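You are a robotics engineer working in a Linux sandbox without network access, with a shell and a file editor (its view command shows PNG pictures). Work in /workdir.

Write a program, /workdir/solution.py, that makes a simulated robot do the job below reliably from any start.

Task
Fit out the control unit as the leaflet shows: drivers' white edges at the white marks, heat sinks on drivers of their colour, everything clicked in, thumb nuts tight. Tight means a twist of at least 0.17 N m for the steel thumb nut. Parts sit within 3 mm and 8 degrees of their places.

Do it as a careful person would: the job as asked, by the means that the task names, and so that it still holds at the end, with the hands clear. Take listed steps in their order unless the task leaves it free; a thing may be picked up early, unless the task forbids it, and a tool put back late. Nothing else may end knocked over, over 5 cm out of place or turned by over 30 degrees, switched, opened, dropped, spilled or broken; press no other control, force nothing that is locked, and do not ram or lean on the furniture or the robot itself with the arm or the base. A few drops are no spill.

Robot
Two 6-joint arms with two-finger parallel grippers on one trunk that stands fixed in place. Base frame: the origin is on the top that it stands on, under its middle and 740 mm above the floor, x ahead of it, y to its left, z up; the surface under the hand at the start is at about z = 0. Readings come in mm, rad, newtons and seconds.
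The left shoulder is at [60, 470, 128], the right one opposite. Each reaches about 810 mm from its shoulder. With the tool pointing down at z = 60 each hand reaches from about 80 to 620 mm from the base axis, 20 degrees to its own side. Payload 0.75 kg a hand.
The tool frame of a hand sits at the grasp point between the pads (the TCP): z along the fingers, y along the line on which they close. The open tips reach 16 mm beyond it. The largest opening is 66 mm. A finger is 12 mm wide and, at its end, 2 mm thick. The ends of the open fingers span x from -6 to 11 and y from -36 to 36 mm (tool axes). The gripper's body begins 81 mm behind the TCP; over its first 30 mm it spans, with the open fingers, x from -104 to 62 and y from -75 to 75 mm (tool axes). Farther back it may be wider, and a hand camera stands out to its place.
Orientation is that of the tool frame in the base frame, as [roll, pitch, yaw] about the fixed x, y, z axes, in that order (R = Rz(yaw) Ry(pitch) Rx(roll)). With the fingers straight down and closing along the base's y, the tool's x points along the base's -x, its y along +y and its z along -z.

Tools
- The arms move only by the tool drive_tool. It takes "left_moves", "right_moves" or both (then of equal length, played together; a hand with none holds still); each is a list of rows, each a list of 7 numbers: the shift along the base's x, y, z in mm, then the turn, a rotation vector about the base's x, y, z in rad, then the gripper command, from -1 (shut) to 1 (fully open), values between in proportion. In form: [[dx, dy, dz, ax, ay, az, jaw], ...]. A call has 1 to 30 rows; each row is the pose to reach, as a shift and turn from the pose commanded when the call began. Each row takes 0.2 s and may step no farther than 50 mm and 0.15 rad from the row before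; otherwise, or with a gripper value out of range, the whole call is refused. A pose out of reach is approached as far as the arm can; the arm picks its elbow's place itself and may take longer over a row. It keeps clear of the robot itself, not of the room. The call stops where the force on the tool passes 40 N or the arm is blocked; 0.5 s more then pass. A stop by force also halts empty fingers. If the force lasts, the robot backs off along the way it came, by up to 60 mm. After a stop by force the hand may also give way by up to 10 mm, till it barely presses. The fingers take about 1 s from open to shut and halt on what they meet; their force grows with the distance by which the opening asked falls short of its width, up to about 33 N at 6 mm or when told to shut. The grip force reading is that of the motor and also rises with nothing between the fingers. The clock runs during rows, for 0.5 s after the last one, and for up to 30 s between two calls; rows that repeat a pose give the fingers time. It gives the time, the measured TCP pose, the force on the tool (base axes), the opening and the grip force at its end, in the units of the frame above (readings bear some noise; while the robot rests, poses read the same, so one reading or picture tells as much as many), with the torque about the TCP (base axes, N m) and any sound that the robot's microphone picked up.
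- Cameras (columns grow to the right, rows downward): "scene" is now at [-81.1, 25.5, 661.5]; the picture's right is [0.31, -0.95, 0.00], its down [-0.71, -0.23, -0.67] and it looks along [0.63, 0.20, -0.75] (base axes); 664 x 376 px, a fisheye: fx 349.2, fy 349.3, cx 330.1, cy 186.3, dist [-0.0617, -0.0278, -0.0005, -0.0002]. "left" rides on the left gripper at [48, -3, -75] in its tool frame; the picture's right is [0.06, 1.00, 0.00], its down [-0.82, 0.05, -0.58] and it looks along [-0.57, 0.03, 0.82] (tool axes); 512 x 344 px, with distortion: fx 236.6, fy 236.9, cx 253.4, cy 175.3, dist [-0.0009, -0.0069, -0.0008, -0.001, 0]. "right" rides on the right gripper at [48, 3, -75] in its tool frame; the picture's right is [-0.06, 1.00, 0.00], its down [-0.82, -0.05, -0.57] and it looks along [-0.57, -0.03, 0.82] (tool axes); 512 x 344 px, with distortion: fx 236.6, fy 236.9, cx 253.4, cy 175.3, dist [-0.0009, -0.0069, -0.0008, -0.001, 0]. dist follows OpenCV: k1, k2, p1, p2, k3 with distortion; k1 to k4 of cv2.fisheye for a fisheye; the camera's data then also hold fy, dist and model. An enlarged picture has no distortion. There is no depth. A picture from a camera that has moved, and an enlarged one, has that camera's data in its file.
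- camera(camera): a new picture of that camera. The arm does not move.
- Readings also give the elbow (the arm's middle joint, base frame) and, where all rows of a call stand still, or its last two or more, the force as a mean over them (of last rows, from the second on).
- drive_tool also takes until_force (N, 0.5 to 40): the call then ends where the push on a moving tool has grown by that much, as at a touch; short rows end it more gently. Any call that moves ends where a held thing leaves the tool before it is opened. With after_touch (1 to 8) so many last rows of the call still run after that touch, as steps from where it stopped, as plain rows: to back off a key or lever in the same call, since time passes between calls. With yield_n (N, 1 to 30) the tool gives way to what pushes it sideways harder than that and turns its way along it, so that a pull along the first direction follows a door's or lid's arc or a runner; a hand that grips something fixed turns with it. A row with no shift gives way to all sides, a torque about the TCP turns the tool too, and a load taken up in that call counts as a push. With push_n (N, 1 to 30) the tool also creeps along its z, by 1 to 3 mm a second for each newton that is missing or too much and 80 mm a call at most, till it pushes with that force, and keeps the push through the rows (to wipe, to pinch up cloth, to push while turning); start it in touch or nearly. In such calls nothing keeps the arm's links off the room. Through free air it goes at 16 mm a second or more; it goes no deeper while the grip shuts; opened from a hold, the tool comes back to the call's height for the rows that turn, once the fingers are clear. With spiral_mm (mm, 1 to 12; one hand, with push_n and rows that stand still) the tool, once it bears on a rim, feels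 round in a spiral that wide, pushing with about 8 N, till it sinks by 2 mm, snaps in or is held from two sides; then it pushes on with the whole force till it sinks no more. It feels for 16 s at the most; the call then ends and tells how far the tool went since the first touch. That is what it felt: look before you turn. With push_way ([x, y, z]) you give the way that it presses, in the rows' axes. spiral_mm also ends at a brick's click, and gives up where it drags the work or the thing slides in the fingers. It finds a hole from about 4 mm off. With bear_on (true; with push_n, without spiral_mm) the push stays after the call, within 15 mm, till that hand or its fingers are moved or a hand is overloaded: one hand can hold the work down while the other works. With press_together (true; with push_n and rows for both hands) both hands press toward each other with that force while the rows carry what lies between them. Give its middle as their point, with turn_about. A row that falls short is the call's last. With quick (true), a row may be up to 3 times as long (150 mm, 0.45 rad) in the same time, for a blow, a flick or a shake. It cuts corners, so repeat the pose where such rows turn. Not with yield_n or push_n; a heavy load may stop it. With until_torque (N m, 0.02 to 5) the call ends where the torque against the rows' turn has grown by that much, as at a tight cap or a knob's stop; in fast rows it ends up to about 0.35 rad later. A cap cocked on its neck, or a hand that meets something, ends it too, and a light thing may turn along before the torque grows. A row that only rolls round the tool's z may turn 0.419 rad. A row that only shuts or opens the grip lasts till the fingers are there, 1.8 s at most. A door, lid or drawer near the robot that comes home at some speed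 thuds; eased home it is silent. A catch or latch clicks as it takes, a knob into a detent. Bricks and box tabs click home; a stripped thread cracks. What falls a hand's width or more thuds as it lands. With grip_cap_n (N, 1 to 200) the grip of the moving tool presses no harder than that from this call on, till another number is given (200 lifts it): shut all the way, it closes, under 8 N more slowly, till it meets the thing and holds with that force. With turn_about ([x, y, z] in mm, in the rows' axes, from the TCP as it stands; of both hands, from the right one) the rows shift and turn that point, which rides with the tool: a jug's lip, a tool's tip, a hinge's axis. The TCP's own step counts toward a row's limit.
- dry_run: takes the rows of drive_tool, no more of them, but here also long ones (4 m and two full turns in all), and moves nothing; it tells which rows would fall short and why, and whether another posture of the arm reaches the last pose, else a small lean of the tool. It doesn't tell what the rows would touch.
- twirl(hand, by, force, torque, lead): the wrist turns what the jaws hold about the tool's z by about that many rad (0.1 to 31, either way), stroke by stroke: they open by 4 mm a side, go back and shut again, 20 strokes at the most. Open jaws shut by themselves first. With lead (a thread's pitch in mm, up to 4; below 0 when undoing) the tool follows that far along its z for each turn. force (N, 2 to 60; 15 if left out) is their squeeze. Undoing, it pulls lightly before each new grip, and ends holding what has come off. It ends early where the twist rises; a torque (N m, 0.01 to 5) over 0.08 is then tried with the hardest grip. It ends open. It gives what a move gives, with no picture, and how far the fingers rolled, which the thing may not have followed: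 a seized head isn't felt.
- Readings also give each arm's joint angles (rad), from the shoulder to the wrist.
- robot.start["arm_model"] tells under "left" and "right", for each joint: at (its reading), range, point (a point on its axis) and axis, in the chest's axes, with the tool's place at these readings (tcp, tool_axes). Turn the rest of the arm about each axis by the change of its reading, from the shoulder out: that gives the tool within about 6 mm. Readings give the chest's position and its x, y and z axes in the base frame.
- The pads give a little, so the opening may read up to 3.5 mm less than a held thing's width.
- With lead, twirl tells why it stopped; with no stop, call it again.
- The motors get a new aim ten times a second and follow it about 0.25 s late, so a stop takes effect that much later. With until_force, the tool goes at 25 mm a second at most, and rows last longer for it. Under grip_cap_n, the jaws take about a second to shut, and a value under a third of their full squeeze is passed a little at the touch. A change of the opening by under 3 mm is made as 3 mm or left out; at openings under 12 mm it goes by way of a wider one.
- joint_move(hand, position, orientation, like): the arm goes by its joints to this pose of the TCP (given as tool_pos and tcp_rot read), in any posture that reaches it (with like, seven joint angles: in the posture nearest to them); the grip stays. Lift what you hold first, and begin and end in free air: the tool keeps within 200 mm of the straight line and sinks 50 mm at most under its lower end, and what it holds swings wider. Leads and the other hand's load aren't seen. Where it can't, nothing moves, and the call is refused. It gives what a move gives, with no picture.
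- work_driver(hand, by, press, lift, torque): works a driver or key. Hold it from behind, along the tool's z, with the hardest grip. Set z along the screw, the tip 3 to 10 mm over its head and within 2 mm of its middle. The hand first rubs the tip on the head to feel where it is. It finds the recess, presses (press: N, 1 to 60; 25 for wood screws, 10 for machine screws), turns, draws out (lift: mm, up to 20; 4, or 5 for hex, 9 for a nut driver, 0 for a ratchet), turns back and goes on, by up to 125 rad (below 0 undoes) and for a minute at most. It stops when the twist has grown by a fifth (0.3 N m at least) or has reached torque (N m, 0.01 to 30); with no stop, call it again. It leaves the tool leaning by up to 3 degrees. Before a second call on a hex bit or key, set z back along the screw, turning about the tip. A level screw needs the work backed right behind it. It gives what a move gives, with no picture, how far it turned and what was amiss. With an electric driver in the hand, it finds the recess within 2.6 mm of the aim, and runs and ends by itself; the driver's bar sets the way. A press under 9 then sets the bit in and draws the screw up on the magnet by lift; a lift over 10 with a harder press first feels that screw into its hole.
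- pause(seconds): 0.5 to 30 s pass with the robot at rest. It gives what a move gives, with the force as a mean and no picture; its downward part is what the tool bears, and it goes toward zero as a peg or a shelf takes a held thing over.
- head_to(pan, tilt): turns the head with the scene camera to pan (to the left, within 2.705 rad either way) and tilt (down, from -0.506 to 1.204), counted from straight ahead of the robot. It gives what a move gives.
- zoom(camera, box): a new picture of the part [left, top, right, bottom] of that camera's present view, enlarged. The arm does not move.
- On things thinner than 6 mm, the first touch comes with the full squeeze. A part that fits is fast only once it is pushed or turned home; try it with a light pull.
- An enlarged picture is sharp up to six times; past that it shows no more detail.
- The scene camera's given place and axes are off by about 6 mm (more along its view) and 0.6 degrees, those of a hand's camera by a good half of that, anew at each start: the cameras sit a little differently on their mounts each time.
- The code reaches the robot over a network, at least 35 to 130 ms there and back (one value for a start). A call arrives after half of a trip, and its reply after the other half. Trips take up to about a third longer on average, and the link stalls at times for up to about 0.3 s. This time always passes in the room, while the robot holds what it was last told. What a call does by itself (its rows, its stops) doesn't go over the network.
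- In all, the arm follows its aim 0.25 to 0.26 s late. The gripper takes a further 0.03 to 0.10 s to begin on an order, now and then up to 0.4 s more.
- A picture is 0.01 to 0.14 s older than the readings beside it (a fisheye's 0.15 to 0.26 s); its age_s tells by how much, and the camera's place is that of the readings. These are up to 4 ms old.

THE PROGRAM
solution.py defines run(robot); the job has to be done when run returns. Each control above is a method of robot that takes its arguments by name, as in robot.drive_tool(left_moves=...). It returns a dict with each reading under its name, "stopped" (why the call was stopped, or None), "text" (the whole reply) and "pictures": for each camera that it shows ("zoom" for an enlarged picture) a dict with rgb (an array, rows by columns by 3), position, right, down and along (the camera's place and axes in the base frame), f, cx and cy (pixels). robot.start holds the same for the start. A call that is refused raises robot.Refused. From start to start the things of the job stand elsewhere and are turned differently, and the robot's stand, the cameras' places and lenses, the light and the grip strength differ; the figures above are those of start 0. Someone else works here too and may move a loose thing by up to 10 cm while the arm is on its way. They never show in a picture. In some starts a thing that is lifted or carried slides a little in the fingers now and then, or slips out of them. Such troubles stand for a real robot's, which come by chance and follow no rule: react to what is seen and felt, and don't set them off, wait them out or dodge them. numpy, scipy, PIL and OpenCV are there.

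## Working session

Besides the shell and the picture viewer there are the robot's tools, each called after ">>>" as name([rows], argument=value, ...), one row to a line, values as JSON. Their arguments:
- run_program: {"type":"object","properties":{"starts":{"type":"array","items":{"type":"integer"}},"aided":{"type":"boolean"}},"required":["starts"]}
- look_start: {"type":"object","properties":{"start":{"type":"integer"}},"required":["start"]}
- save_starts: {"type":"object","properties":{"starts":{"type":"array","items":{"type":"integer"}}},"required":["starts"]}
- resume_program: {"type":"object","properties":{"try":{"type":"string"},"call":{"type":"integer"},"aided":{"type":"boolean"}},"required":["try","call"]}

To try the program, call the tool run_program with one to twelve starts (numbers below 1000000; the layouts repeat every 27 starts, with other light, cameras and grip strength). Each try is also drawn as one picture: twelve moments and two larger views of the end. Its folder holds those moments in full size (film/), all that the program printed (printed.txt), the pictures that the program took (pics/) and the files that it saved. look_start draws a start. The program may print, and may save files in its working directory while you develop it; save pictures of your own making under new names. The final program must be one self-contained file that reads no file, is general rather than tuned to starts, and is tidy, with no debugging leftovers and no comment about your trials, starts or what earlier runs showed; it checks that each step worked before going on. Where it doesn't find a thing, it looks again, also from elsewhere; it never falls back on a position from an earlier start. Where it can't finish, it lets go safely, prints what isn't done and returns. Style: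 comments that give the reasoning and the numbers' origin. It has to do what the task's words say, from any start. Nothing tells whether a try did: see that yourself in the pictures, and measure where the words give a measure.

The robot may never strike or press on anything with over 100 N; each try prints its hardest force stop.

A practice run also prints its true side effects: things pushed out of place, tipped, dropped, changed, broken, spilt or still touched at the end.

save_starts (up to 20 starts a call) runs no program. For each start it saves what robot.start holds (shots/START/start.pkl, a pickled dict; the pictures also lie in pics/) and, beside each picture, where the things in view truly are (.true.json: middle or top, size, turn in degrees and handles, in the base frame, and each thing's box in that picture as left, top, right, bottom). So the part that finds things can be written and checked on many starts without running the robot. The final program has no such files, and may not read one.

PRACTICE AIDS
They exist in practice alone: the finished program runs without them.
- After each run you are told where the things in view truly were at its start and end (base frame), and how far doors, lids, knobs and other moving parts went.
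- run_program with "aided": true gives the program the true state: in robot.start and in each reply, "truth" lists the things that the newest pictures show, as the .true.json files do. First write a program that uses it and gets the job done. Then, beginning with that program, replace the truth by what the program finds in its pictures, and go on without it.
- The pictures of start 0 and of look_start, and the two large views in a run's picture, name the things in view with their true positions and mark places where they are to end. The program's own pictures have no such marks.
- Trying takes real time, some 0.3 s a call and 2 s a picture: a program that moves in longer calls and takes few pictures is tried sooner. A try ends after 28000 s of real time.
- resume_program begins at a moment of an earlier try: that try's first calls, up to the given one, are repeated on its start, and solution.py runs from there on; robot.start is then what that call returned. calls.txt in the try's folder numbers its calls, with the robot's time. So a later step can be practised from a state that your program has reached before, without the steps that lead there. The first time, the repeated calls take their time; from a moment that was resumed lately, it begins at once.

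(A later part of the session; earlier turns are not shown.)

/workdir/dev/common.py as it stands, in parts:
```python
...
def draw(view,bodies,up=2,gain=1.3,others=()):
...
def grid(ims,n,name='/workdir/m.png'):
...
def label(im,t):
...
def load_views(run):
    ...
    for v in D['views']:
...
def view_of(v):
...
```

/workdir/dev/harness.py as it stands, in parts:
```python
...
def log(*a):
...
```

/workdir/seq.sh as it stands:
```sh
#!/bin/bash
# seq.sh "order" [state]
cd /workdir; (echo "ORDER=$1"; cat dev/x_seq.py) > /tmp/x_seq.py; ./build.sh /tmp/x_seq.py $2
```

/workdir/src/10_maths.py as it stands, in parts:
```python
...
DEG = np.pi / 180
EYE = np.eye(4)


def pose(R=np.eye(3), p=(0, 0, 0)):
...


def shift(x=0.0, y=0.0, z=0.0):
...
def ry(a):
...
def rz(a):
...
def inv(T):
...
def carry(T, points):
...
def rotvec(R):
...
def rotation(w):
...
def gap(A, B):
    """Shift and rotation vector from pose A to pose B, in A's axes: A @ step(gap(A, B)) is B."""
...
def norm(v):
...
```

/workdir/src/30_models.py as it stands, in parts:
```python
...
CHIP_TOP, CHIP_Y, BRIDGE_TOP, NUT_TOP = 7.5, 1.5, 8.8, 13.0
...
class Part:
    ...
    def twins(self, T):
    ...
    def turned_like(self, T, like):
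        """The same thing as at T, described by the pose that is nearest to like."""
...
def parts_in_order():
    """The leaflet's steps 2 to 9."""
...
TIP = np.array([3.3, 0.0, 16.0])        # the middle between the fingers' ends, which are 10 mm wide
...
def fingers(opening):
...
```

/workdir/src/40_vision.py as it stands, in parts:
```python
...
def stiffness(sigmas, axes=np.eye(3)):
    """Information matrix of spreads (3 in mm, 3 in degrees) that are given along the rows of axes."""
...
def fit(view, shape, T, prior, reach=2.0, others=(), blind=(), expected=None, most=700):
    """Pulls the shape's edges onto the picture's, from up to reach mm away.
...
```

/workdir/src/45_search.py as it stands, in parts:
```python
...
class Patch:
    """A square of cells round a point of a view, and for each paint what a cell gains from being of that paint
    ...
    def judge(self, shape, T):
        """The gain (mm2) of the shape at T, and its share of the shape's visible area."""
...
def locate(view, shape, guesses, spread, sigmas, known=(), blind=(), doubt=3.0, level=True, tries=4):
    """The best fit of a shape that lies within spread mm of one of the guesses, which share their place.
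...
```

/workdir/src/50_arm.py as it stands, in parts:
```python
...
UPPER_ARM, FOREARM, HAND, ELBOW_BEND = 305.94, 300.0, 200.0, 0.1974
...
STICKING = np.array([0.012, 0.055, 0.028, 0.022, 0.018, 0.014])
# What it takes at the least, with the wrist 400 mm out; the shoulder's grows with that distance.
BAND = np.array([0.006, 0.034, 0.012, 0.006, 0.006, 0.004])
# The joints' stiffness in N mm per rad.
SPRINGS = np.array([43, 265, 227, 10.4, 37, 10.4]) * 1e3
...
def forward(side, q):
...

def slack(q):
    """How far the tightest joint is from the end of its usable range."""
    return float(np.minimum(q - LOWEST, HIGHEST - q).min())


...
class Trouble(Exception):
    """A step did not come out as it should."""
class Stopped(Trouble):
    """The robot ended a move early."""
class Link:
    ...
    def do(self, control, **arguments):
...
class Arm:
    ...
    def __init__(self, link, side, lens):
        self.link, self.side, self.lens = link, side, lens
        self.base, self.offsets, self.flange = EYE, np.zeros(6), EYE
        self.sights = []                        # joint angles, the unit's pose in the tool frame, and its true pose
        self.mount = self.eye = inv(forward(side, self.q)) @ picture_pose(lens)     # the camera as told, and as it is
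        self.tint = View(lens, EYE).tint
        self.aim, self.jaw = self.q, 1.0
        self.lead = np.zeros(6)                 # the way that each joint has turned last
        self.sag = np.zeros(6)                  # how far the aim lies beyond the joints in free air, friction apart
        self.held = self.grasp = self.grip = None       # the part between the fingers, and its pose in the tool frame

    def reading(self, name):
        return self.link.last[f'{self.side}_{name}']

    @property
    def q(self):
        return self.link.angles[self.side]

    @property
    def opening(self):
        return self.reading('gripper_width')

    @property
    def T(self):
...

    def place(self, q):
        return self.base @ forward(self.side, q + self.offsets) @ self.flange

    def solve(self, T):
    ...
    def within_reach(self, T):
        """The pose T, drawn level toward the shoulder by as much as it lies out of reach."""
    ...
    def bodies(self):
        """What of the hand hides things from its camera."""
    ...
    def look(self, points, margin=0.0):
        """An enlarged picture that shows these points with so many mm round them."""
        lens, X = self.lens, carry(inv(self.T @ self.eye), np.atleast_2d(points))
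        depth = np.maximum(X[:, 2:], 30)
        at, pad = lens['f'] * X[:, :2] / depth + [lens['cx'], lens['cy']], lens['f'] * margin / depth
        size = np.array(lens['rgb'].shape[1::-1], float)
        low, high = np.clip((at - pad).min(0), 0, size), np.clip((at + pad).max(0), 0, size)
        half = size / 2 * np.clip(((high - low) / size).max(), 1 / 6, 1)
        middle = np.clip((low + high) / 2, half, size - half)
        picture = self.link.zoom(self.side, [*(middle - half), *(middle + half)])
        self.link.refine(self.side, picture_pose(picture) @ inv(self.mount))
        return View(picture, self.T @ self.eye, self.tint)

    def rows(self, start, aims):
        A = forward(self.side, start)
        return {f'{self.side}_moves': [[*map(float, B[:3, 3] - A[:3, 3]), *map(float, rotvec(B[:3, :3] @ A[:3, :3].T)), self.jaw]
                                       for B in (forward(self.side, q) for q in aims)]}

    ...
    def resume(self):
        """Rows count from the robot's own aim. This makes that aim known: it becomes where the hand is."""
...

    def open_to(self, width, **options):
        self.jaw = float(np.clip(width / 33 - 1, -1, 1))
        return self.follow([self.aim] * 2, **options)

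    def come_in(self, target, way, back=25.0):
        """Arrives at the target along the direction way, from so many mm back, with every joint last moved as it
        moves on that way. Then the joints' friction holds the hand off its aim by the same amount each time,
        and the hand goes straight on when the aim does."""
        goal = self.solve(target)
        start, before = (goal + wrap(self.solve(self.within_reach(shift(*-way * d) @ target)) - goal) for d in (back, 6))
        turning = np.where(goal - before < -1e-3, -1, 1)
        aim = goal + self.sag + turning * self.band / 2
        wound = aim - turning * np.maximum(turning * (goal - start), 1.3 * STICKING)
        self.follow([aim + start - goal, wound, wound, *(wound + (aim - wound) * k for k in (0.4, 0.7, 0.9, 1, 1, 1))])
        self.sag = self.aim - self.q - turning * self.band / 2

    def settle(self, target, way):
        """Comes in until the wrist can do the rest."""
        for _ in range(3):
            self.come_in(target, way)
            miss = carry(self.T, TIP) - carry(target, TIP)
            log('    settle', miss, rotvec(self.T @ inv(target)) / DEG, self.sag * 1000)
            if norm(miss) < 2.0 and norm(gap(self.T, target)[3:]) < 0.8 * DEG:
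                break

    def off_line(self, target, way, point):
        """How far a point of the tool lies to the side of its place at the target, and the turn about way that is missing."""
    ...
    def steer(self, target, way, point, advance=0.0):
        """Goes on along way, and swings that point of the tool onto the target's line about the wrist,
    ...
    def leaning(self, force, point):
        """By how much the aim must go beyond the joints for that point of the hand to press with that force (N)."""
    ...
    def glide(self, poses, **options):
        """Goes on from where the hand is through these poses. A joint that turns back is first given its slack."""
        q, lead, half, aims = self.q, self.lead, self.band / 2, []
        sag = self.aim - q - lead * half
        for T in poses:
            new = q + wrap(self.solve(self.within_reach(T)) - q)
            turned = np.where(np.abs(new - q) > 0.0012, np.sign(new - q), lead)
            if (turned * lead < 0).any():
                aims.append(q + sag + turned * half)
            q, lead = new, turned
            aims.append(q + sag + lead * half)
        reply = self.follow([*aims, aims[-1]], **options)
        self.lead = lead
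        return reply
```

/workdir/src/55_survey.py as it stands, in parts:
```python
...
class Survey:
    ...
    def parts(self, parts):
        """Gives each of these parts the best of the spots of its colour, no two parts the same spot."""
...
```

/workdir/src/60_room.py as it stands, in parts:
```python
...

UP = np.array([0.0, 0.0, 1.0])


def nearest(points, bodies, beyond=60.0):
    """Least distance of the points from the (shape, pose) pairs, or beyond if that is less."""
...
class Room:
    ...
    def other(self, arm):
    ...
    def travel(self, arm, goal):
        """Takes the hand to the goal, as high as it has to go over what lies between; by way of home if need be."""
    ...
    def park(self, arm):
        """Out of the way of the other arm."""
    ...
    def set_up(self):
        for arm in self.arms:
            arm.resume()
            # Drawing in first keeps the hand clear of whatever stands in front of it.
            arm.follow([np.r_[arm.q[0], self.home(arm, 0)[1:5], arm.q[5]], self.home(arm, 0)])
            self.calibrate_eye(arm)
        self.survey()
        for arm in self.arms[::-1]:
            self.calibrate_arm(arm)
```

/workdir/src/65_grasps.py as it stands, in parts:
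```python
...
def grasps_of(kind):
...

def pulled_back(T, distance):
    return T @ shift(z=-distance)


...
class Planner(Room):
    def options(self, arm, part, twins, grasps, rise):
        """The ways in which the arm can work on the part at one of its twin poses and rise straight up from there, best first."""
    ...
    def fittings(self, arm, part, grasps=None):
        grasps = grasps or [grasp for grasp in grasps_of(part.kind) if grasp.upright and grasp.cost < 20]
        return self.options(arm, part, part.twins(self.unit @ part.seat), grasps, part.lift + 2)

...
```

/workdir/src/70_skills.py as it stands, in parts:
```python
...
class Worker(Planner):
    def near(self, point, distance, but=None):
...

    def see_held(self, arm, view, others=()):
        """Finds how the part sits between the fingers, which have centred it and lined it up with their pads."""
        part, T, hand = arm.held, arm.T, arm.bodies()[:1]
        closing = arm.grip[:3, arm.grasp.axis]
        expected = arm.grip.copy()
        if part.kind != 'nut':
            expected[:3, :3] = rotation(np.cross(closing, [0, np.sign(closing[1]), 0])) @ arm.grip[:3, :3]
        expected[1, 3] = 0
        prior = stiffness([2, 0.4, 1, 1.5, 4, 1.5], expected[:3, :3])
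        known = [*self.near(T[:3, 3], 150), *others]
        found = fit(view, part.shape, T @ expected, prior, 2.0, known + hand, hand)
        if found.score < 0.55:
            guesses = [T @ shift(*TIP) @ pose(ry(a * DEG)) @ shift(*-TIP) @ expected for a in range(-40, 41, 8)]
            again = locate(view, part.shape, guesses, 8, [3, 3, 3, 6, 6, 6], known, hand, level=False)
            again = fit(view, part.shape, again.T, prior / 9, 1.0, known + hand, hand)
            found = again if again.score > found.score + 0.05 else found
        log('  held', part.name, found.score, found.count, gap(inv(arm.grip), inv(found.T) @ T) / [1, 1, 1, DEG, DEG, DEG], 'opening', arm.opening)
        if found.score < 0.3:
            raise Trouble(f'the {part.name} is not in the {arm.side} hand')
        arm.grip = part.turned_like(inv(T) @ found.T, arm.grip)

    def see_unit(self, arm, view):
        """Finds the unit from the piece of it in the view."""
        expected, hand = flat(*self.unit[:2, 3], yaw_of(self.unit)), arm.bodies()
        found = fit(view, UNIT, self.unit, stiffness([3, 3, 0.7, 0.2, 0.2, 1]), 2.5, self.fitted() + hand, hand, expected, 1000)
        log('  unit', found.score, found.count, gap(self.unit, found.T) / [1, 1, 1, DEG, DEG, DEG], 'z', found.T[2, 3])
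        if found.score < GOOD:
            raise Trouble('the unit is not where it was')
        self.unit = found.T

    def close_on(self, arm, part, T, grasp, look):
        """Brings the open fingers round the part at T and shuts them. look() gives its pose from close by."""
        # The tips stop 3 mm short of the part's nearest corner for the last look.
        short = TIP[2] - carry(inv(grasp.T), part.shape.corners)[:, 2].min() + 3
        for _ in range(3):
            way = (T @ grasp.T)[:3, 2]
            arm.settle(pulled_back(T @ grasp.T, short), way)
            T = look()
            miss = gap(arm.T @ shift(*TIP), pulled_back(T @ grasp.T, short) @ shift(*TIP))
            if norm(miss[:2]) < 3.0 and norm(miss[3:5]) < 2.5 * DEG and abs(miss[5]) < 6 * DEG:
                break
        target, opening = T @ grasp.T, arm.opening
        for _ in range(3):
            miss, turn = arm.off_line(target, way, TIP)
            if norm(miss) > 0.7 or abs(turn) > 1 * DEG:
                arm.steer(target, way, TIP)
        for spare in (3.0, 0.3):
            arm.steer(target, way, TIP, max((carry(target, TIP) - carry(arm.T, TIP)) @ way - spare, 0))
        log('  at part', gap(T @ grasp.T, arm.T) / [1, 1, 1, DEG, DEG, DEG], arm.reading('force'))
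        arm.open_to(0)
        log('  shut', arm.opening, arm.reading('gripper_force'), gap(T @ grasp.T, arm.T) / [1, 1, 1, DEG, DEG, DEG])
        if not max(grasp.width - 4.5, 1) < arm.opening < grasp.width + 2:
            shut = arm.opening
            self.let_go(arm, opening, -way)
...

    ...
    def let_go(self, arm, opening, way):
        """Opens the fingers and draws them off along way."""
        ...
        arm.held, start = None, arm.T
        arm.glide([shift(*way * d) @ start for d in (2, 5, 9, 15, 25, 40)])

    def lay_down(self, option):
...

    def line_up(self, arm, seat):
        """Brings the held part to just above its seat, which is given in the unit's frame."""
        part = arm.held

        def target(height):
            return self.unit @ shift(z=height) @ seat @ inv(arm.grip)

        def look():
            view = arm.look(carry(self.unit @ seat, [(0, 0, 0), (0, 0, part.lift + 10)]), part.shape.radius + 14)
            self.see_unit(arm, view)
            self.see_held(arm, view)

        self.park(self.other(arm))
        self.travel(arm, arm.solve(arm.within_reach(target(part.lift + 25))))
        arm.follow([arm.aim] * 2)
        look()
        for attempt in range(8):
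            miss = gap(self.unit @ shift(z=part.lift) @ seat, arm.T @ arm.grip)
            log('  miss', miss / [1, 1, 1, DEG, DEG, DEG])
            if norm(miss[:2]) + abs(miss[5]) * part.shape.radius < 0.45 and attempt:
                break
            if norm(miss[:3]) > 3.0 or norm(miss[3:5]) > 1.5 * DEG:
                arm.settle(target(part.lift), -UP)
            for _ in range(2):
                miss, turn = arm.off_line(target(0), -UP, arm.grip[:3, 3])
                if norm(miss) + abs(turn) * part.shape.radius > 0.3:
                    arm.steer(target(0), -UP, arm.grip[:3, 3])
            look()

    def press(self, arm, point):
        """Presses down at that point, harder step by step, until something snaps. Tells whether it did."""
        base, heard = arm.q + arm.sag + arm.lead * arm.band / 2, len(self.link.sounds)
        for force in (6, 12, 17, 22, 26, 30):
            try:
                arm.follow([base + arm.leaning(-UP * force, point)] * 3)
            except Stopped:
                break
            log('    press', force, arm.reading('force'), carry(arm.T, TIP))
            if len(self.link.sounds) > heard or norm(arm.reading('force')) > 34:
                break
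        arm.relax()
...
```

View /workdir/m.png

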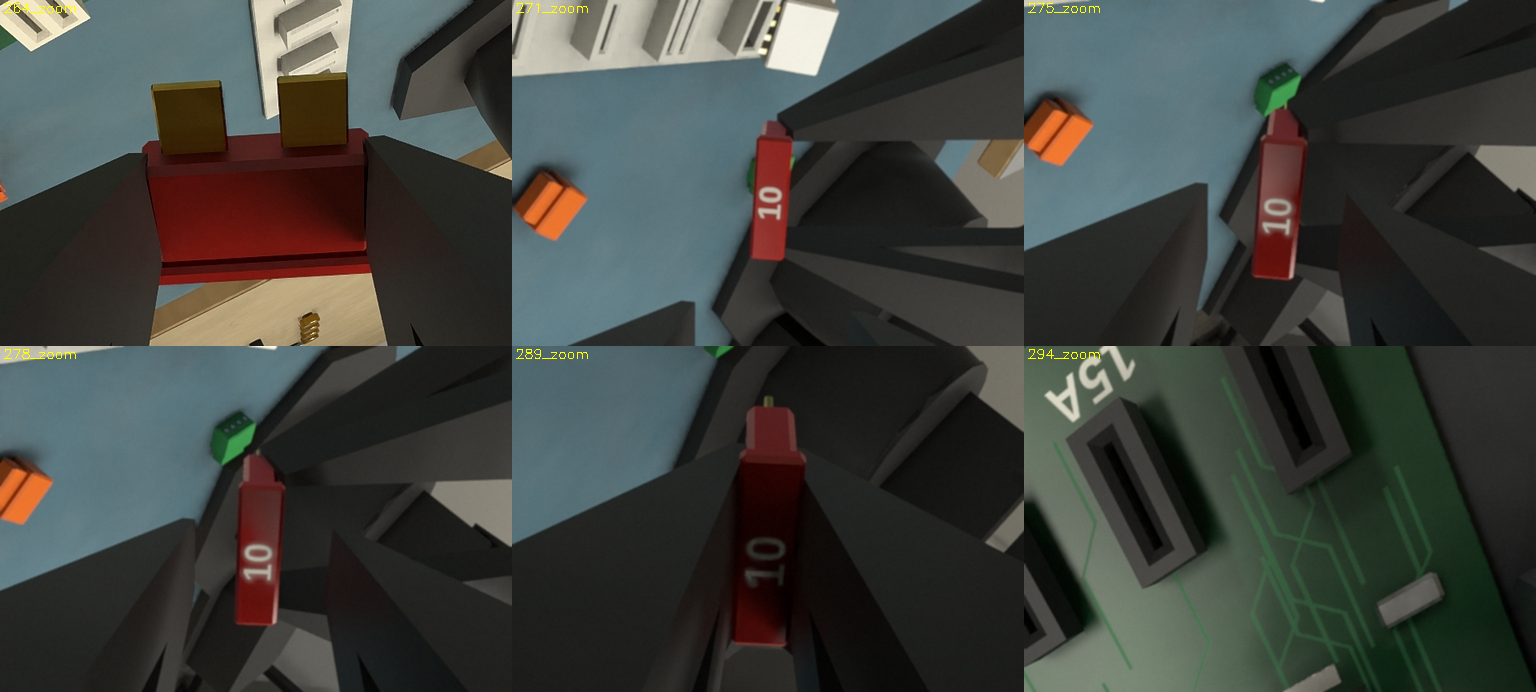

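```bash
cd /workdir && cat > dev/t6.py <<'E'
exec(open('/workdir/dev/common.py').read())
run=sys.argv[1]; D=load_views(run); parts=parts_in_order(); ims=[]
for v in D['views']:
    if v['call'] in list(map(int,sys.argv[2:])):
        view=view_of(v); hand=[(fingers(round(v['opening']*2)/2),v['tool'])]; bodies=list(hand)
        if v['held'] is not None:
            p=parts[v['held']]; T=v['tool']@v['grip']
            f=fit(view,p.shape,T,stiffness([2,.4,1,1.5,4,1.5],v['grip'][:3,:3]),2,hand,hand)
            print(v['call'],f.score,f.count,gap(inv(v['grip']),inv(f.T)@v['tool'])/[1,1,1,DEG,DEG,DEG],v['opening']); bodies.append((p.shape,f.T))
        ims.append(label(draw(view,bodies,up=1.5),str(v['call'])))
grid(ims,2)
E
rm -f m.png; python3 dev/t6.py runs/018_start1 227 250 101 107
```

```text
101 0.4876895583221491 405 [-0.156 -0.038  0.529  0.128 -0.803  0.283] 16.8
107 0.4426096825573203 400 [ 0.231  0.066 -0.136  0.564 -0.323  0.246] 16.8
227 0.5186334843399264 359 [ 0.461  0.004 -0.52  -0.149 -0.626 -0.054] 17.3
250 0.34961873353236744 134 [ 0.344 -0.016  0.124 -0.316  1.718 -0.551] 3.7
```

View /workdir/m.png

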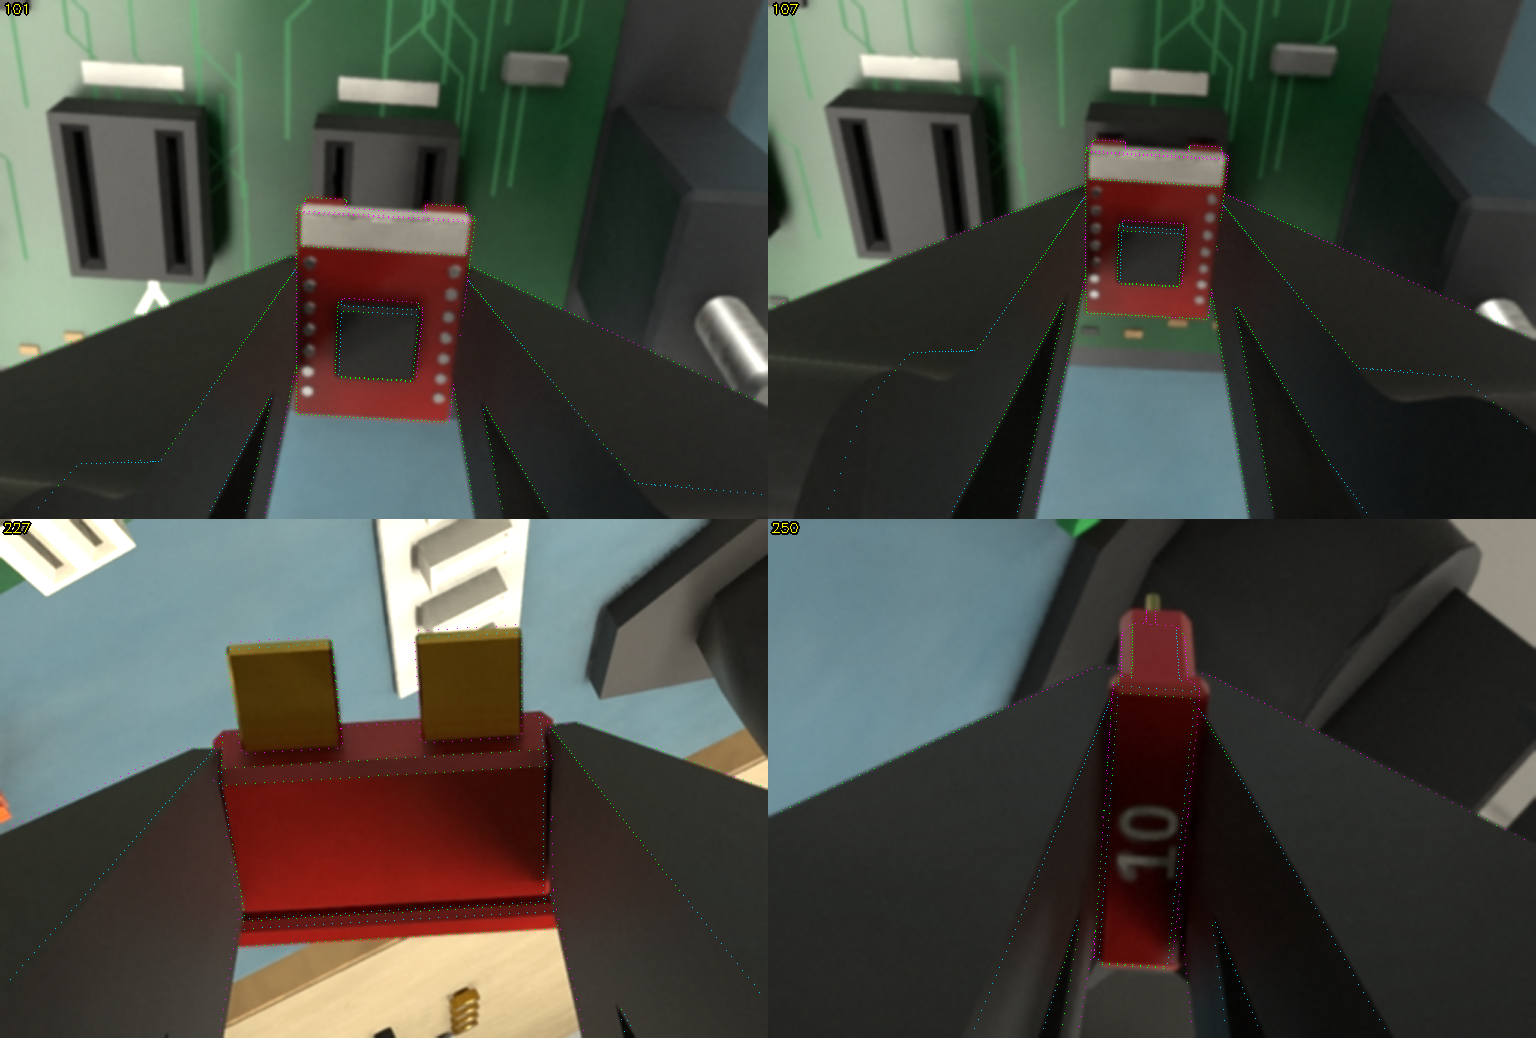

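```bash
cd /workdir && python3 - <<'E'
p='src/50_arm.py'; s=open(p).read()
a=s.index("# What it takes at the least"); b=s.index("# The joints' stiffness")
s=s[:a]+s[b:]
s=s.replace('''def slack(q):''','''def droop(q):
    """How far the motors must aim beyond the joints to bear the arm's weight (fitted to rests in 32 postures)."""
    fore = ry(q[1] + q[2])
    wrist = fore @ rz(q[3])
    pull = np.cross(UP, (wrist @ ry(q[4]))[:, 2])
    shoulder = 2.8 - 20 * np.sin(q[1] + ELBOW_BEND) - 17.6 * np.sin(q[1] + q[2]) - 3 * pull[1]
    return np.array([0, shoulder, -4.7, -8.4 * pull @ fore[:, 2], -4 * pull @ wrist[:, 1], 0]) / 1000


def friction(q):
    """How far each joint trails its aim for its friction, which at the shoulder grows with the load."""
    return np.array([2.3, 8.3 - 460 * droop(q)[1], 7.7, 2.5, 4.0, 2.4]) / 1000


def slack(q):''')
s=s.replace("""        self.sag = np.zeros(6)                  # how far the aim lies beyond the joints in free air, friction apart
""","")
a=s.index("    @property\n    def band"); b=s.index("    def place(self, q)")
s=s[:a]+s[b:]
a=s.index("    def rows(self"); b=s.index("    def open_to")
s=s[:a]+'''    def rows(self, aims):
        A, *rest = (forward(self.side, q + droop(q)) for q in (self.aim, *aims))
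        return {f'{self.side}_moves': [[*map(float, B[:3, 3] - A[:3, 3]), *map(float, rotvec(B[:3, :3] @ A[:3, :3].T)), self.jaw] for B in rest]}

    def follow(self, aims, **options):
        """Moves the aim through these joint angles, a row each, or more where a step is too long."""
        path = []
        for start, end in zip([self.aim, *aims], aims):
            n = 1
            while True:
                poses = [forward(self.side, start + (end - start) * k / n) for k in range(n + 1)]
                steps = np.array([gap(A, B) for A, B in zip(poses, poses[1:])])
                if np.linalg.norm(steps[:, :3], axis=1).max() < 44 and np.linalg.norm(steps[:, 3:], axis=1).max() < 0.135:
                    break
                n += 1 + n // 4
            path += [start + (end - start) * k / n for k in range(1, n + 1)]
            self.lead = np.clip(self.lead + (end - start) / friction(end), -1, 1)
        # 20 rows turn by less than half a turn, so that their rotation vectors stay unambiguous.
        for first in range(0, len(path), 20):
            reply = self.link.do('drive_tool', **self.rows(path[first:first + 20]), **options)
            self.aim = path[first:first + 20][-1]
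            if reply['stopped'] or 'now the measured one' in reply['text']:
                self.aim, self.lead = self.q, np.zeros(6)
            if reply['stopped']:
                if 'left the tool' in reply['stopped']:
                    self.held = None
                raise Stopped(reply['stopped'])
        return reply

    def rested(self):
        """Rows count from the robot's own aim, which stops and falling short shift unseen. At rest in free air
        the joints tell where it is."""
        log('      rested', (self.aim - self.q - self.lead * friction(self.q)) * 1000)
        self.aim = self.q + self.lead * friction(self.q)

    def relax(self):
        """Ends any push or pull, and stays where it is."""
        self.follow([self.q] * 2)
        self.lead = np.zeros(6)

'''+s[b:]
s=s.replace("""        aim = goal + self.sag + turning * self.band / 2
""","""        aim = goal + turning * friction(goal)
""").replace("""        self.sag = self.aim - self.q - turning * self.band / 2
""","""        self.rested()
""").replace(", self.sag * 1000)",")").replace("if norm(miss) < 2.0 and norm(gap(self.T, target)[3:]) < 0.8 * DEG:","if norm(np.cross(miss, way)) < 2.0 and norm(miss) < 4.0 and norm(gap(self.T, target)[3:]) < 1.0 * DEG:")
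s=s.replace("self.lead, self.band / 2, []","self.lead, friction(self.q), []")
s=s.replace("""        half = size / 2 * np.clip(((high - low) / size).max(), 1 / 6, 1)
""","""        # The shapes are true to about 0.2 mm: more than 6 pixels a mm would only show their faults.
        half = size / 2 * np.clip(max(((high - low) / size).max(), lens['f'] / depth.min() / 6), 1 / 6, 1)
""")
open(p,'w').write(s)

p='src/10_maths.py'; s=open(p).read()
s=s.replace("EYE = np.eye(4)\n","EYE = np.eye(4)\nUP = np.array([0.0, 0.0, 1.0])\n"); open(p,'w').write(s)
p='src/60_room.py'; s=open(p).read()
s=s.replace("UP = np.array([0.0, 0.0, 1.0])\n\n\n","").replace("            arm.resume()\n","")
open(p,'w').write(s)

p='src/65_grasps.py'; s=open(p).read()
s=s.replace("grasps, part.lift + 2)","grasps, part.lift + 8)")
s=s.replace('''def pulled_back(''','''def pokes_of(part):
    """Like grasps, but with the shut fingertips on the middle of its top, and across a heat sink's fins."""
    top = np.array([0, CHIP_Y * (part.kind == 'driver'), part.shape.high[2]])
    return [grasp._replace(T=pose(grasp.T[:3, :3], top - grasp.T[:3, :3] @ TIP), width=0.0)
            for grasp in grasps_of(part.kind) if grasp.upright and grasp.axis == 0]


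def pulled_back(''')
open(p,'w').write(s)

p='src/70_skills.py'; s=open(p).read()
a=s.index("    def see_held"); b=s.index("    def see_unit")
s=s[:a]+'''    def see_held(self, arm, view=None):
        """Finds how the part sits between the fingers, which have centred it and lined it up with their pads.
        It may have slid along the pads and turned about the line between them."""
        part, T, hand = arm.held, arm.T, arm.bodies()[:1]
        if arm.opening < 1.5:
            arm.held = None
            raise Trouble(f'the {part.name} has left the {arm.side} hand')
        view = view or arm.look(carry(T @ arm.grip, part.shape.corners), 10)
        closing = arm.grip[:3, arm.grasp.axis]
        expected = arm.grip.copy()
        if part.kind != 'nut':
            expected[:3, :3] = rotation(np.cross(closing, [0, np.sign(closing[1]), 0])) @ arm.grip[:3, :3]
        expected[1, 3] -= carry(expected, part.shape.middle)[1]
        prior, known = stiffness([2, 0.4, 1.2, 1.5, 5, 1.5], expected[:3, :3]), self.near(T[:3, 3], 150) + hand
        patch = Patch(view, carry(T @ expected, part.shape.middle), part.shape.radius, 8, known, 2)

        def turned(angle):
            return T @ shift(*TIP) @ pose(ry(angle * DEG)) @ shift(*-TIP) @ expected

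        def judged(found):
            found.gain, found.share = patch.judge(part.shape, found.T)
            return found

        best = max((judged(fit(view, part.shape, turned(a), prior, 1.2, known, hand, T @ expected)) for a in (0, -5, 5)), key=merit)
        if best.score < 0.55:
            again = locate(view, part.shape, [turned(a) for a in range(-40, 41, 8)], 8, [3, 3, 3, 6, 6, 6], known, hand, level=False)
            again = judged(fit(view, part.shape, again.T, prior / 9, 1.0, known, hand))
            log('  held again', again.score, again.gain, best.score, best.gain)
            if again.gain > best.gain and again.score > best.score + 0.1:
                best = again
        log('  held', part.name, best.score, best.count, best.share, gap(inv(arm.grip), inv(best.T) @ T) / [1, 1, 1, DEG, DEG, DEG], 'opening', arm.opening)
        if best.score < 0.25:
            raise Trouble(f'the {part.name} lies in the {arm.side} hand in an unknown way')
        arm.grip = part.turned_like(inv(T) @ best.T, arm.grip)

'''+s[b:]
import re
s=re.sub(r"self\.see_held\((\w+), \w+\.look\(carry\(\w+\.T @ \w+\.grip, part\.shape\.corners\), 5\)\)",r"self.see_held(\1)",s)
s=s.replace("stop 3 mm short","stop 6 mm short").replace("[:, 2].min() + 3\n","[:, 2].min() + 6\n")
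s=s.replace("""        arm.glide([shift(*way * d) @ start for d in (2, 5, 9, 15, 25, 40)])
""","""        arm.glide([shift(*way * d) @ start for d in (2, 5, 9, 15, 25, 40, 40)])
        arm.rested()
""")
a=s.index("    def line_up")
s=s[:a]+'''    def line_up(self, arm, seat):
        """Brings the held part to just above its seat, which is given in the unit's frame."""
        part = arm.held

        def target(height):
            return self.unit @ shift(z=height) @ seat @ inv(arm.grip)

        def look():
            view = arm.look(carry(self.unit @ seat, [(0, 0, 0), (0, 0, part.lift + 15)]), part.shape.radius + 16)
            self.see_unit(arm, view)
            self.see_held(arm, view)
            log('  miss', gap(self.unit @ shift(z=part.lift) @ seat, arm.T @ arm.grip) / [1, 1, 1, DEG, DEG, DEG])
            return gap(self.unit @ shift(z=part.lift) @ seat, arm.T @ arm.grip)

        self.park(self.other(arm))
        self.travel(arm, arm.solve(arm.within_reach(target(part.lift + 30))))
        arm.settle(target(part.lift + 8), -UP)
        miss = look()
        for _ in range(6):
            if norm(miss[:2]) > 3.0 or norm(miss[3:5]) > 2 * DEG:
                arm.settle(target(part.lift + 8), -UP)
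            else:
                arm.steer(target(0), -UP, arm.grip[:3, 3], max(miss[2], 0))
                aside, turn = arm.off_line(target(0), -UP, arm.grip[:3, 3])
                if norm(aside) + abs(turn) * part.shape.radius > 0.4:
                    arm.steer(target(0), -UP, arm.grip[:3, 3])
            miss = look()
            if norm(miss[:2]) + abs(miss[5]) * part.shape.radius < 0.6 and miss[2] < 2.5:
                return

    def press(self, arm, point, forces):
        """Presses down at that point, harder step by step, until something snaps."""
        base, heard = arm.q + friction(arm.q) * [0, 1, 0, 0, 0, 0], len(self.link.sounds)
        for force in forces:
            try:
                arm.follow([base + arm.leaning(-UP * force, point)] * 3)
            except Stopped:
                break
            log('    press', force, arm.reading('force'), carry(arm.T, TIP))
            if len(self.link.sounds) > heard or norm(arm.reading('force')) > 35:
                break

    def push_home(self, option, seat):
        arm, part = option.arm, option.arm.held
        heard, target, origin = len(self.link.sounds), self.unit @ seat @ inv(arm.grip), arm.grip[:3, 3]

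        def height():
            log('  height', gap(self.unit @ seat, arm.T @ arm.grip) / [1, 1, 1, DEG, DEG, DEG], arm.reading('force'))
            return gap(self.unit @ seat, arm.T @ arm.grip)[2]

        def snapped():
            return any('snap' in sound or 'click' in sound for sound in self.link.sounds[heard:])

        rim = part.lift - 3
        for level in (rim + 0.5, rim - 2.5):
            arm.steer(target, -UP, origin, float(np.clip(height() - level, 0, 4)))
        if rim and not snapped():
            self.press(arm, carry(arm.T, origin), (4, 8))
            if height() > rim - 2:
                arm.relax()
                try:
                    arm.follow([arm.aim] * 2, push_n=12, spiral_mm=3, push_way=[0, 0, -1])
                except Stopped:
                    pass
        if not snapped():
            self.press(arm, carry(arm.T, origin), (8, 13, 18, 22, 26, 30))
        arm.relax()
        height()
        log('  sounds', self.link.sounds[heard:])
        self.let_go(arm, option.opening, UP)
        part.T = self.unit @ seat
        if not snapped():
            poke = min((o for a in self.arms for o in self.options(a, part, part.twins(part.T), pokes_of(part), 12)), key=lambda o: o.cost + 5 * (o.arm is not arm))
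            self.poke(poke)
        part.fitted = True
        view = arm.look(carry(self.unit @ seat, (0, 0, 5)), part.shape.radius + 14)
        self.see_unit(arm, view)
        others = [(shape, T) for shape, T in self.bodies() if shape is not part.shape]
        found = fit(view, part.shape, self.unit @ seat, stiffness([2, 2, 3, 5, 5, 5]), 2, others + arm.bodies(), arm.bodies())
        log('RESULT', part.name, snapped(), found.score, gap(self.unit @ seat, found.T) / [1, 1, 1, DEG, DEG, DEG])

    def poke(self, option):
        """Presses a part down with the shut fingertips."""
        arm, target = option.arm, option.T @ option.grasp.T
        self.park(self.other(arm))
        self.travel(arm, arm.solve(arm.within_reach(shift(z=30) @ target)))
        arm.open_to(0)
        arm.settle(shift(z=12) @ target, -UP)
        for spare in (5, 1):
            arm.steer(target, -UP, TIP, max((carry(arm.T, TIP) - carry(target, TIP))[2] - spare, 0))
        self.press(arm, carry(arm.T, TIP), (4, 10, 16, 21, 26, 30))
        arm.relax()
        self.let_go(arm, 0, UP)
'''
open(p,'w').write(s)
E
grep -n "band\|\.sag\|\.lag\b\|BAND" src/*.py | grep -v "in a band"; ./seq.sh "[0,1,4,8,11,12]"
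```

```text
1820 solution.py
```

>>> run_program(starts=[1])

```text
start 1: the program ran to its end; ended at 530 s after 343 calls; force stops 0; side effects: none; picture: runs/020_start1/film.png
truly, at the start (base frame, mm): control unit middle [314.0, 46.0, 47.0], turned -174.0 degrees; fan bridge middle [384.0, 280.0, 7.0], turned -92.0 degrees; red motor driver middle [166.0, 261.0, 7.0], turned -22.0 degrees; green motor driver middle [180.0, 460.0, 7.0], turned 167.0 degrees; blue motor driver middle [147.0, 182.0, 7.0], turned -118.0 degrees; purple motor driver middle [97.0, 348.0, 7.0], turned 133.0 degrees; red heat sink middle [297.0, 353.0, 7.0], turned 80.0 degrees; green heat sink middle [240.0, 157.0, 7.0], turned -134.0 degrees; blue heat sink middle [221.0, 452.0, 7.0], turned 165.0 degrees; purple heat sink middle [308.0, 150.0, 7.0], turned -20.0 degrees; red blade fuse middle [366.0, -286.0, 3.0], turned 149.0 degrees; blue blade fuse middle [340.0, -93.0, 3.0], turned -143.0 degrees; yellow blade fuse middle [186.0, -63.0, 3.0], turned -167.0 degrees; relay middle [217.0, -302.0, 15.0], turned -95.0 degrees; green terminal block middle [127.0, -354.0, 6.0], turned -167.0 degrees; orange terminal block middle [152.0, -196.0, 6.0], turned 56.0 degrees
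truly, at the end (base frame, mm): control unit middle [314.0, 47.0, 47.0], turned -174.0 degrees; fan bridge middle [384.0, 280.0, 7.0], turned -92.0 degrees; green motor driver middle [334.0, 27.0, 52.0], turned -175.0 degrees; blue motor driver middle [147.0, 182.0, 7.0], turned -118.0 degrees; purple motor driver middle [97.0, 348.0, 7.0], turned 133.0 degrees; red heat sink middle [370.0, 30.0, 65.0], turned -174.0 degrees; blue heat sink middle [221.0, 452.0, 7.0], turned 165.0 degrees; purple heat sink middle [308.0, 150.0, 7.0], turned -20.0 degrees; blue blade fuse middle [340.0, -93.0, 3.0], turned -143.0 degrees; yellow blade fuse middle [186.0, -63.0, 3.0], turned -167.0 degrees; relay middle [217.0, -302.0, 15.0], turned -95.0 degrees; green terminal block middle [127.0, -354.0, 6.0], turned -167.0 degrees; orange terminal block middle [152.0, -196.0, 6.0], turned 56.0 degrees; steel thumb nut middle [391.0, -172.0, 7.0], turned 92.0 degrees; steel thumb nut middle [438.0, -214.0, 7.0], turned -66.0 degrees; square fan middle [348.0, -383.0, 8.0], turned 45.0 degrees
76  0.05  1.13 -0.11 -1.85  0.16] opening 3.7
[254]   miss [ 0.34 -2.8   0.97 -2.41  0.49  0.12]
[255]       rested [ 1.09 -3.42 14.33 -4.25 -9.43  5.1 ]
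[255]     settle [ 1.46 -1.26  2.49] [ 0.08 -0.19  0.13]
[256]   unit 0.61 418 [-0.31 -0.01  0.12 -0.05  0.04  0.04] z -0.1
[256]   held again 0.47 27.07 0.49 24.09
[256]   held red fuse 0.49 185 0.21 [ 0.3  -0.1  -0.39 -0.22  0.84  0.05] opening 3.7
[256]   miss [-1.55  1.62 10.02  0.95 -0.02  0.24]
[258]   unit 0.61 369 [ 0.17 -0.33 -0.08  0.03  0.   -0.05] z -0.17
[258]   held again 0.48 28.08 0.48 25.88
[258]   held red fuse 0.48 168 0.23 [ 0.24  0.14 -0.4   1.58  0.52 -0.63] opening 3.7
[258]   miss [-0.9   0.46 -0.49  1.09  1.27 -0.52]
[258]   height [-0.9   0.46  9.11  1.09  1.27 -0.52] [0.7, -0.6, 6.9]
[259]   height [-0.43  0.97  8.92  1.01  1.07  0.44] [0.6, 0.8, 8.5]
[261]     press 4 [1.3, -2.0, 12.7] [377.17  79.38  59.3 ]
[262]     press 8 [4.2, -5.2, 16.5] [377.13  79.38  59.32]
[262]   height [-0.59  0.9   8.94  1.08  1.46 -0.29] [4.2, -5.2, 16.5]
[264] STOPPED drive_tool stopped in row 2 (left hand): it sank and bears again, or is held from two sides; the commanded pose is now the measured one
[265]     press 8 [-2.4, 1.2, 13.7] [375.77  82.66  57.55]
[266]     press 13 [-1.7, 0.8, 15.1] [375.56  83.1   56.63]
[267] TEXT ['heard: snap']
[267]     press 18 [1.2, -3.9, 18.3] [375.65  83.57  54.61]
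[268]   height [ 0.66 -3.28  4.    2.04  2.64 -0.7 ] [-0.4, 0.9, -3.6]
[268]   sounds ['snap']
[270]       rested [ 0.19 -0.65 -6.19  3.1   2.57 -5.  ]
[271]   unit 0.56 329 [ 0.54 -0.02  0.25 -0.06 -0.02 -0.09] z 0.08
[271] RESULT red fuse True 0.54 [ 0.32 -0.88  1.42  5.17  1.06 -0.7 ]
[272] CHECKPOINT red fuse
[272] TROUBLE there is no way to bring the white relay to its place
[272]   travel left 1 20 27.68
[287] TROUBLE the white relay is not in view
[301] TROUBLE the white relay is not in view
[315] TROUBLE there is no way to bring the white relay to its place
[329] TROUBLE there is no way to bring the white relay to its place
Traceback (most recent call last):
  File "solution.py", line 1811, in harness
    body(room)
    ~~~~^^^^^^
  File "solution.py", line 1819, in body
    room.install(room.parts[k]); room.link.do('pause',seconds=.5); checkpoint(room,room.parts[k].name)
    ~~~~~~~~~~~~^^^^^^^^^^^^^^^
  File "solution.py", line 1753, in install
    raise Trouble(f'the {part.name} is not fitted')
<run_path>.Trouble: the white relay is not fitted

[343] END real 403.31 cpu 78.63 sim 530.4
```

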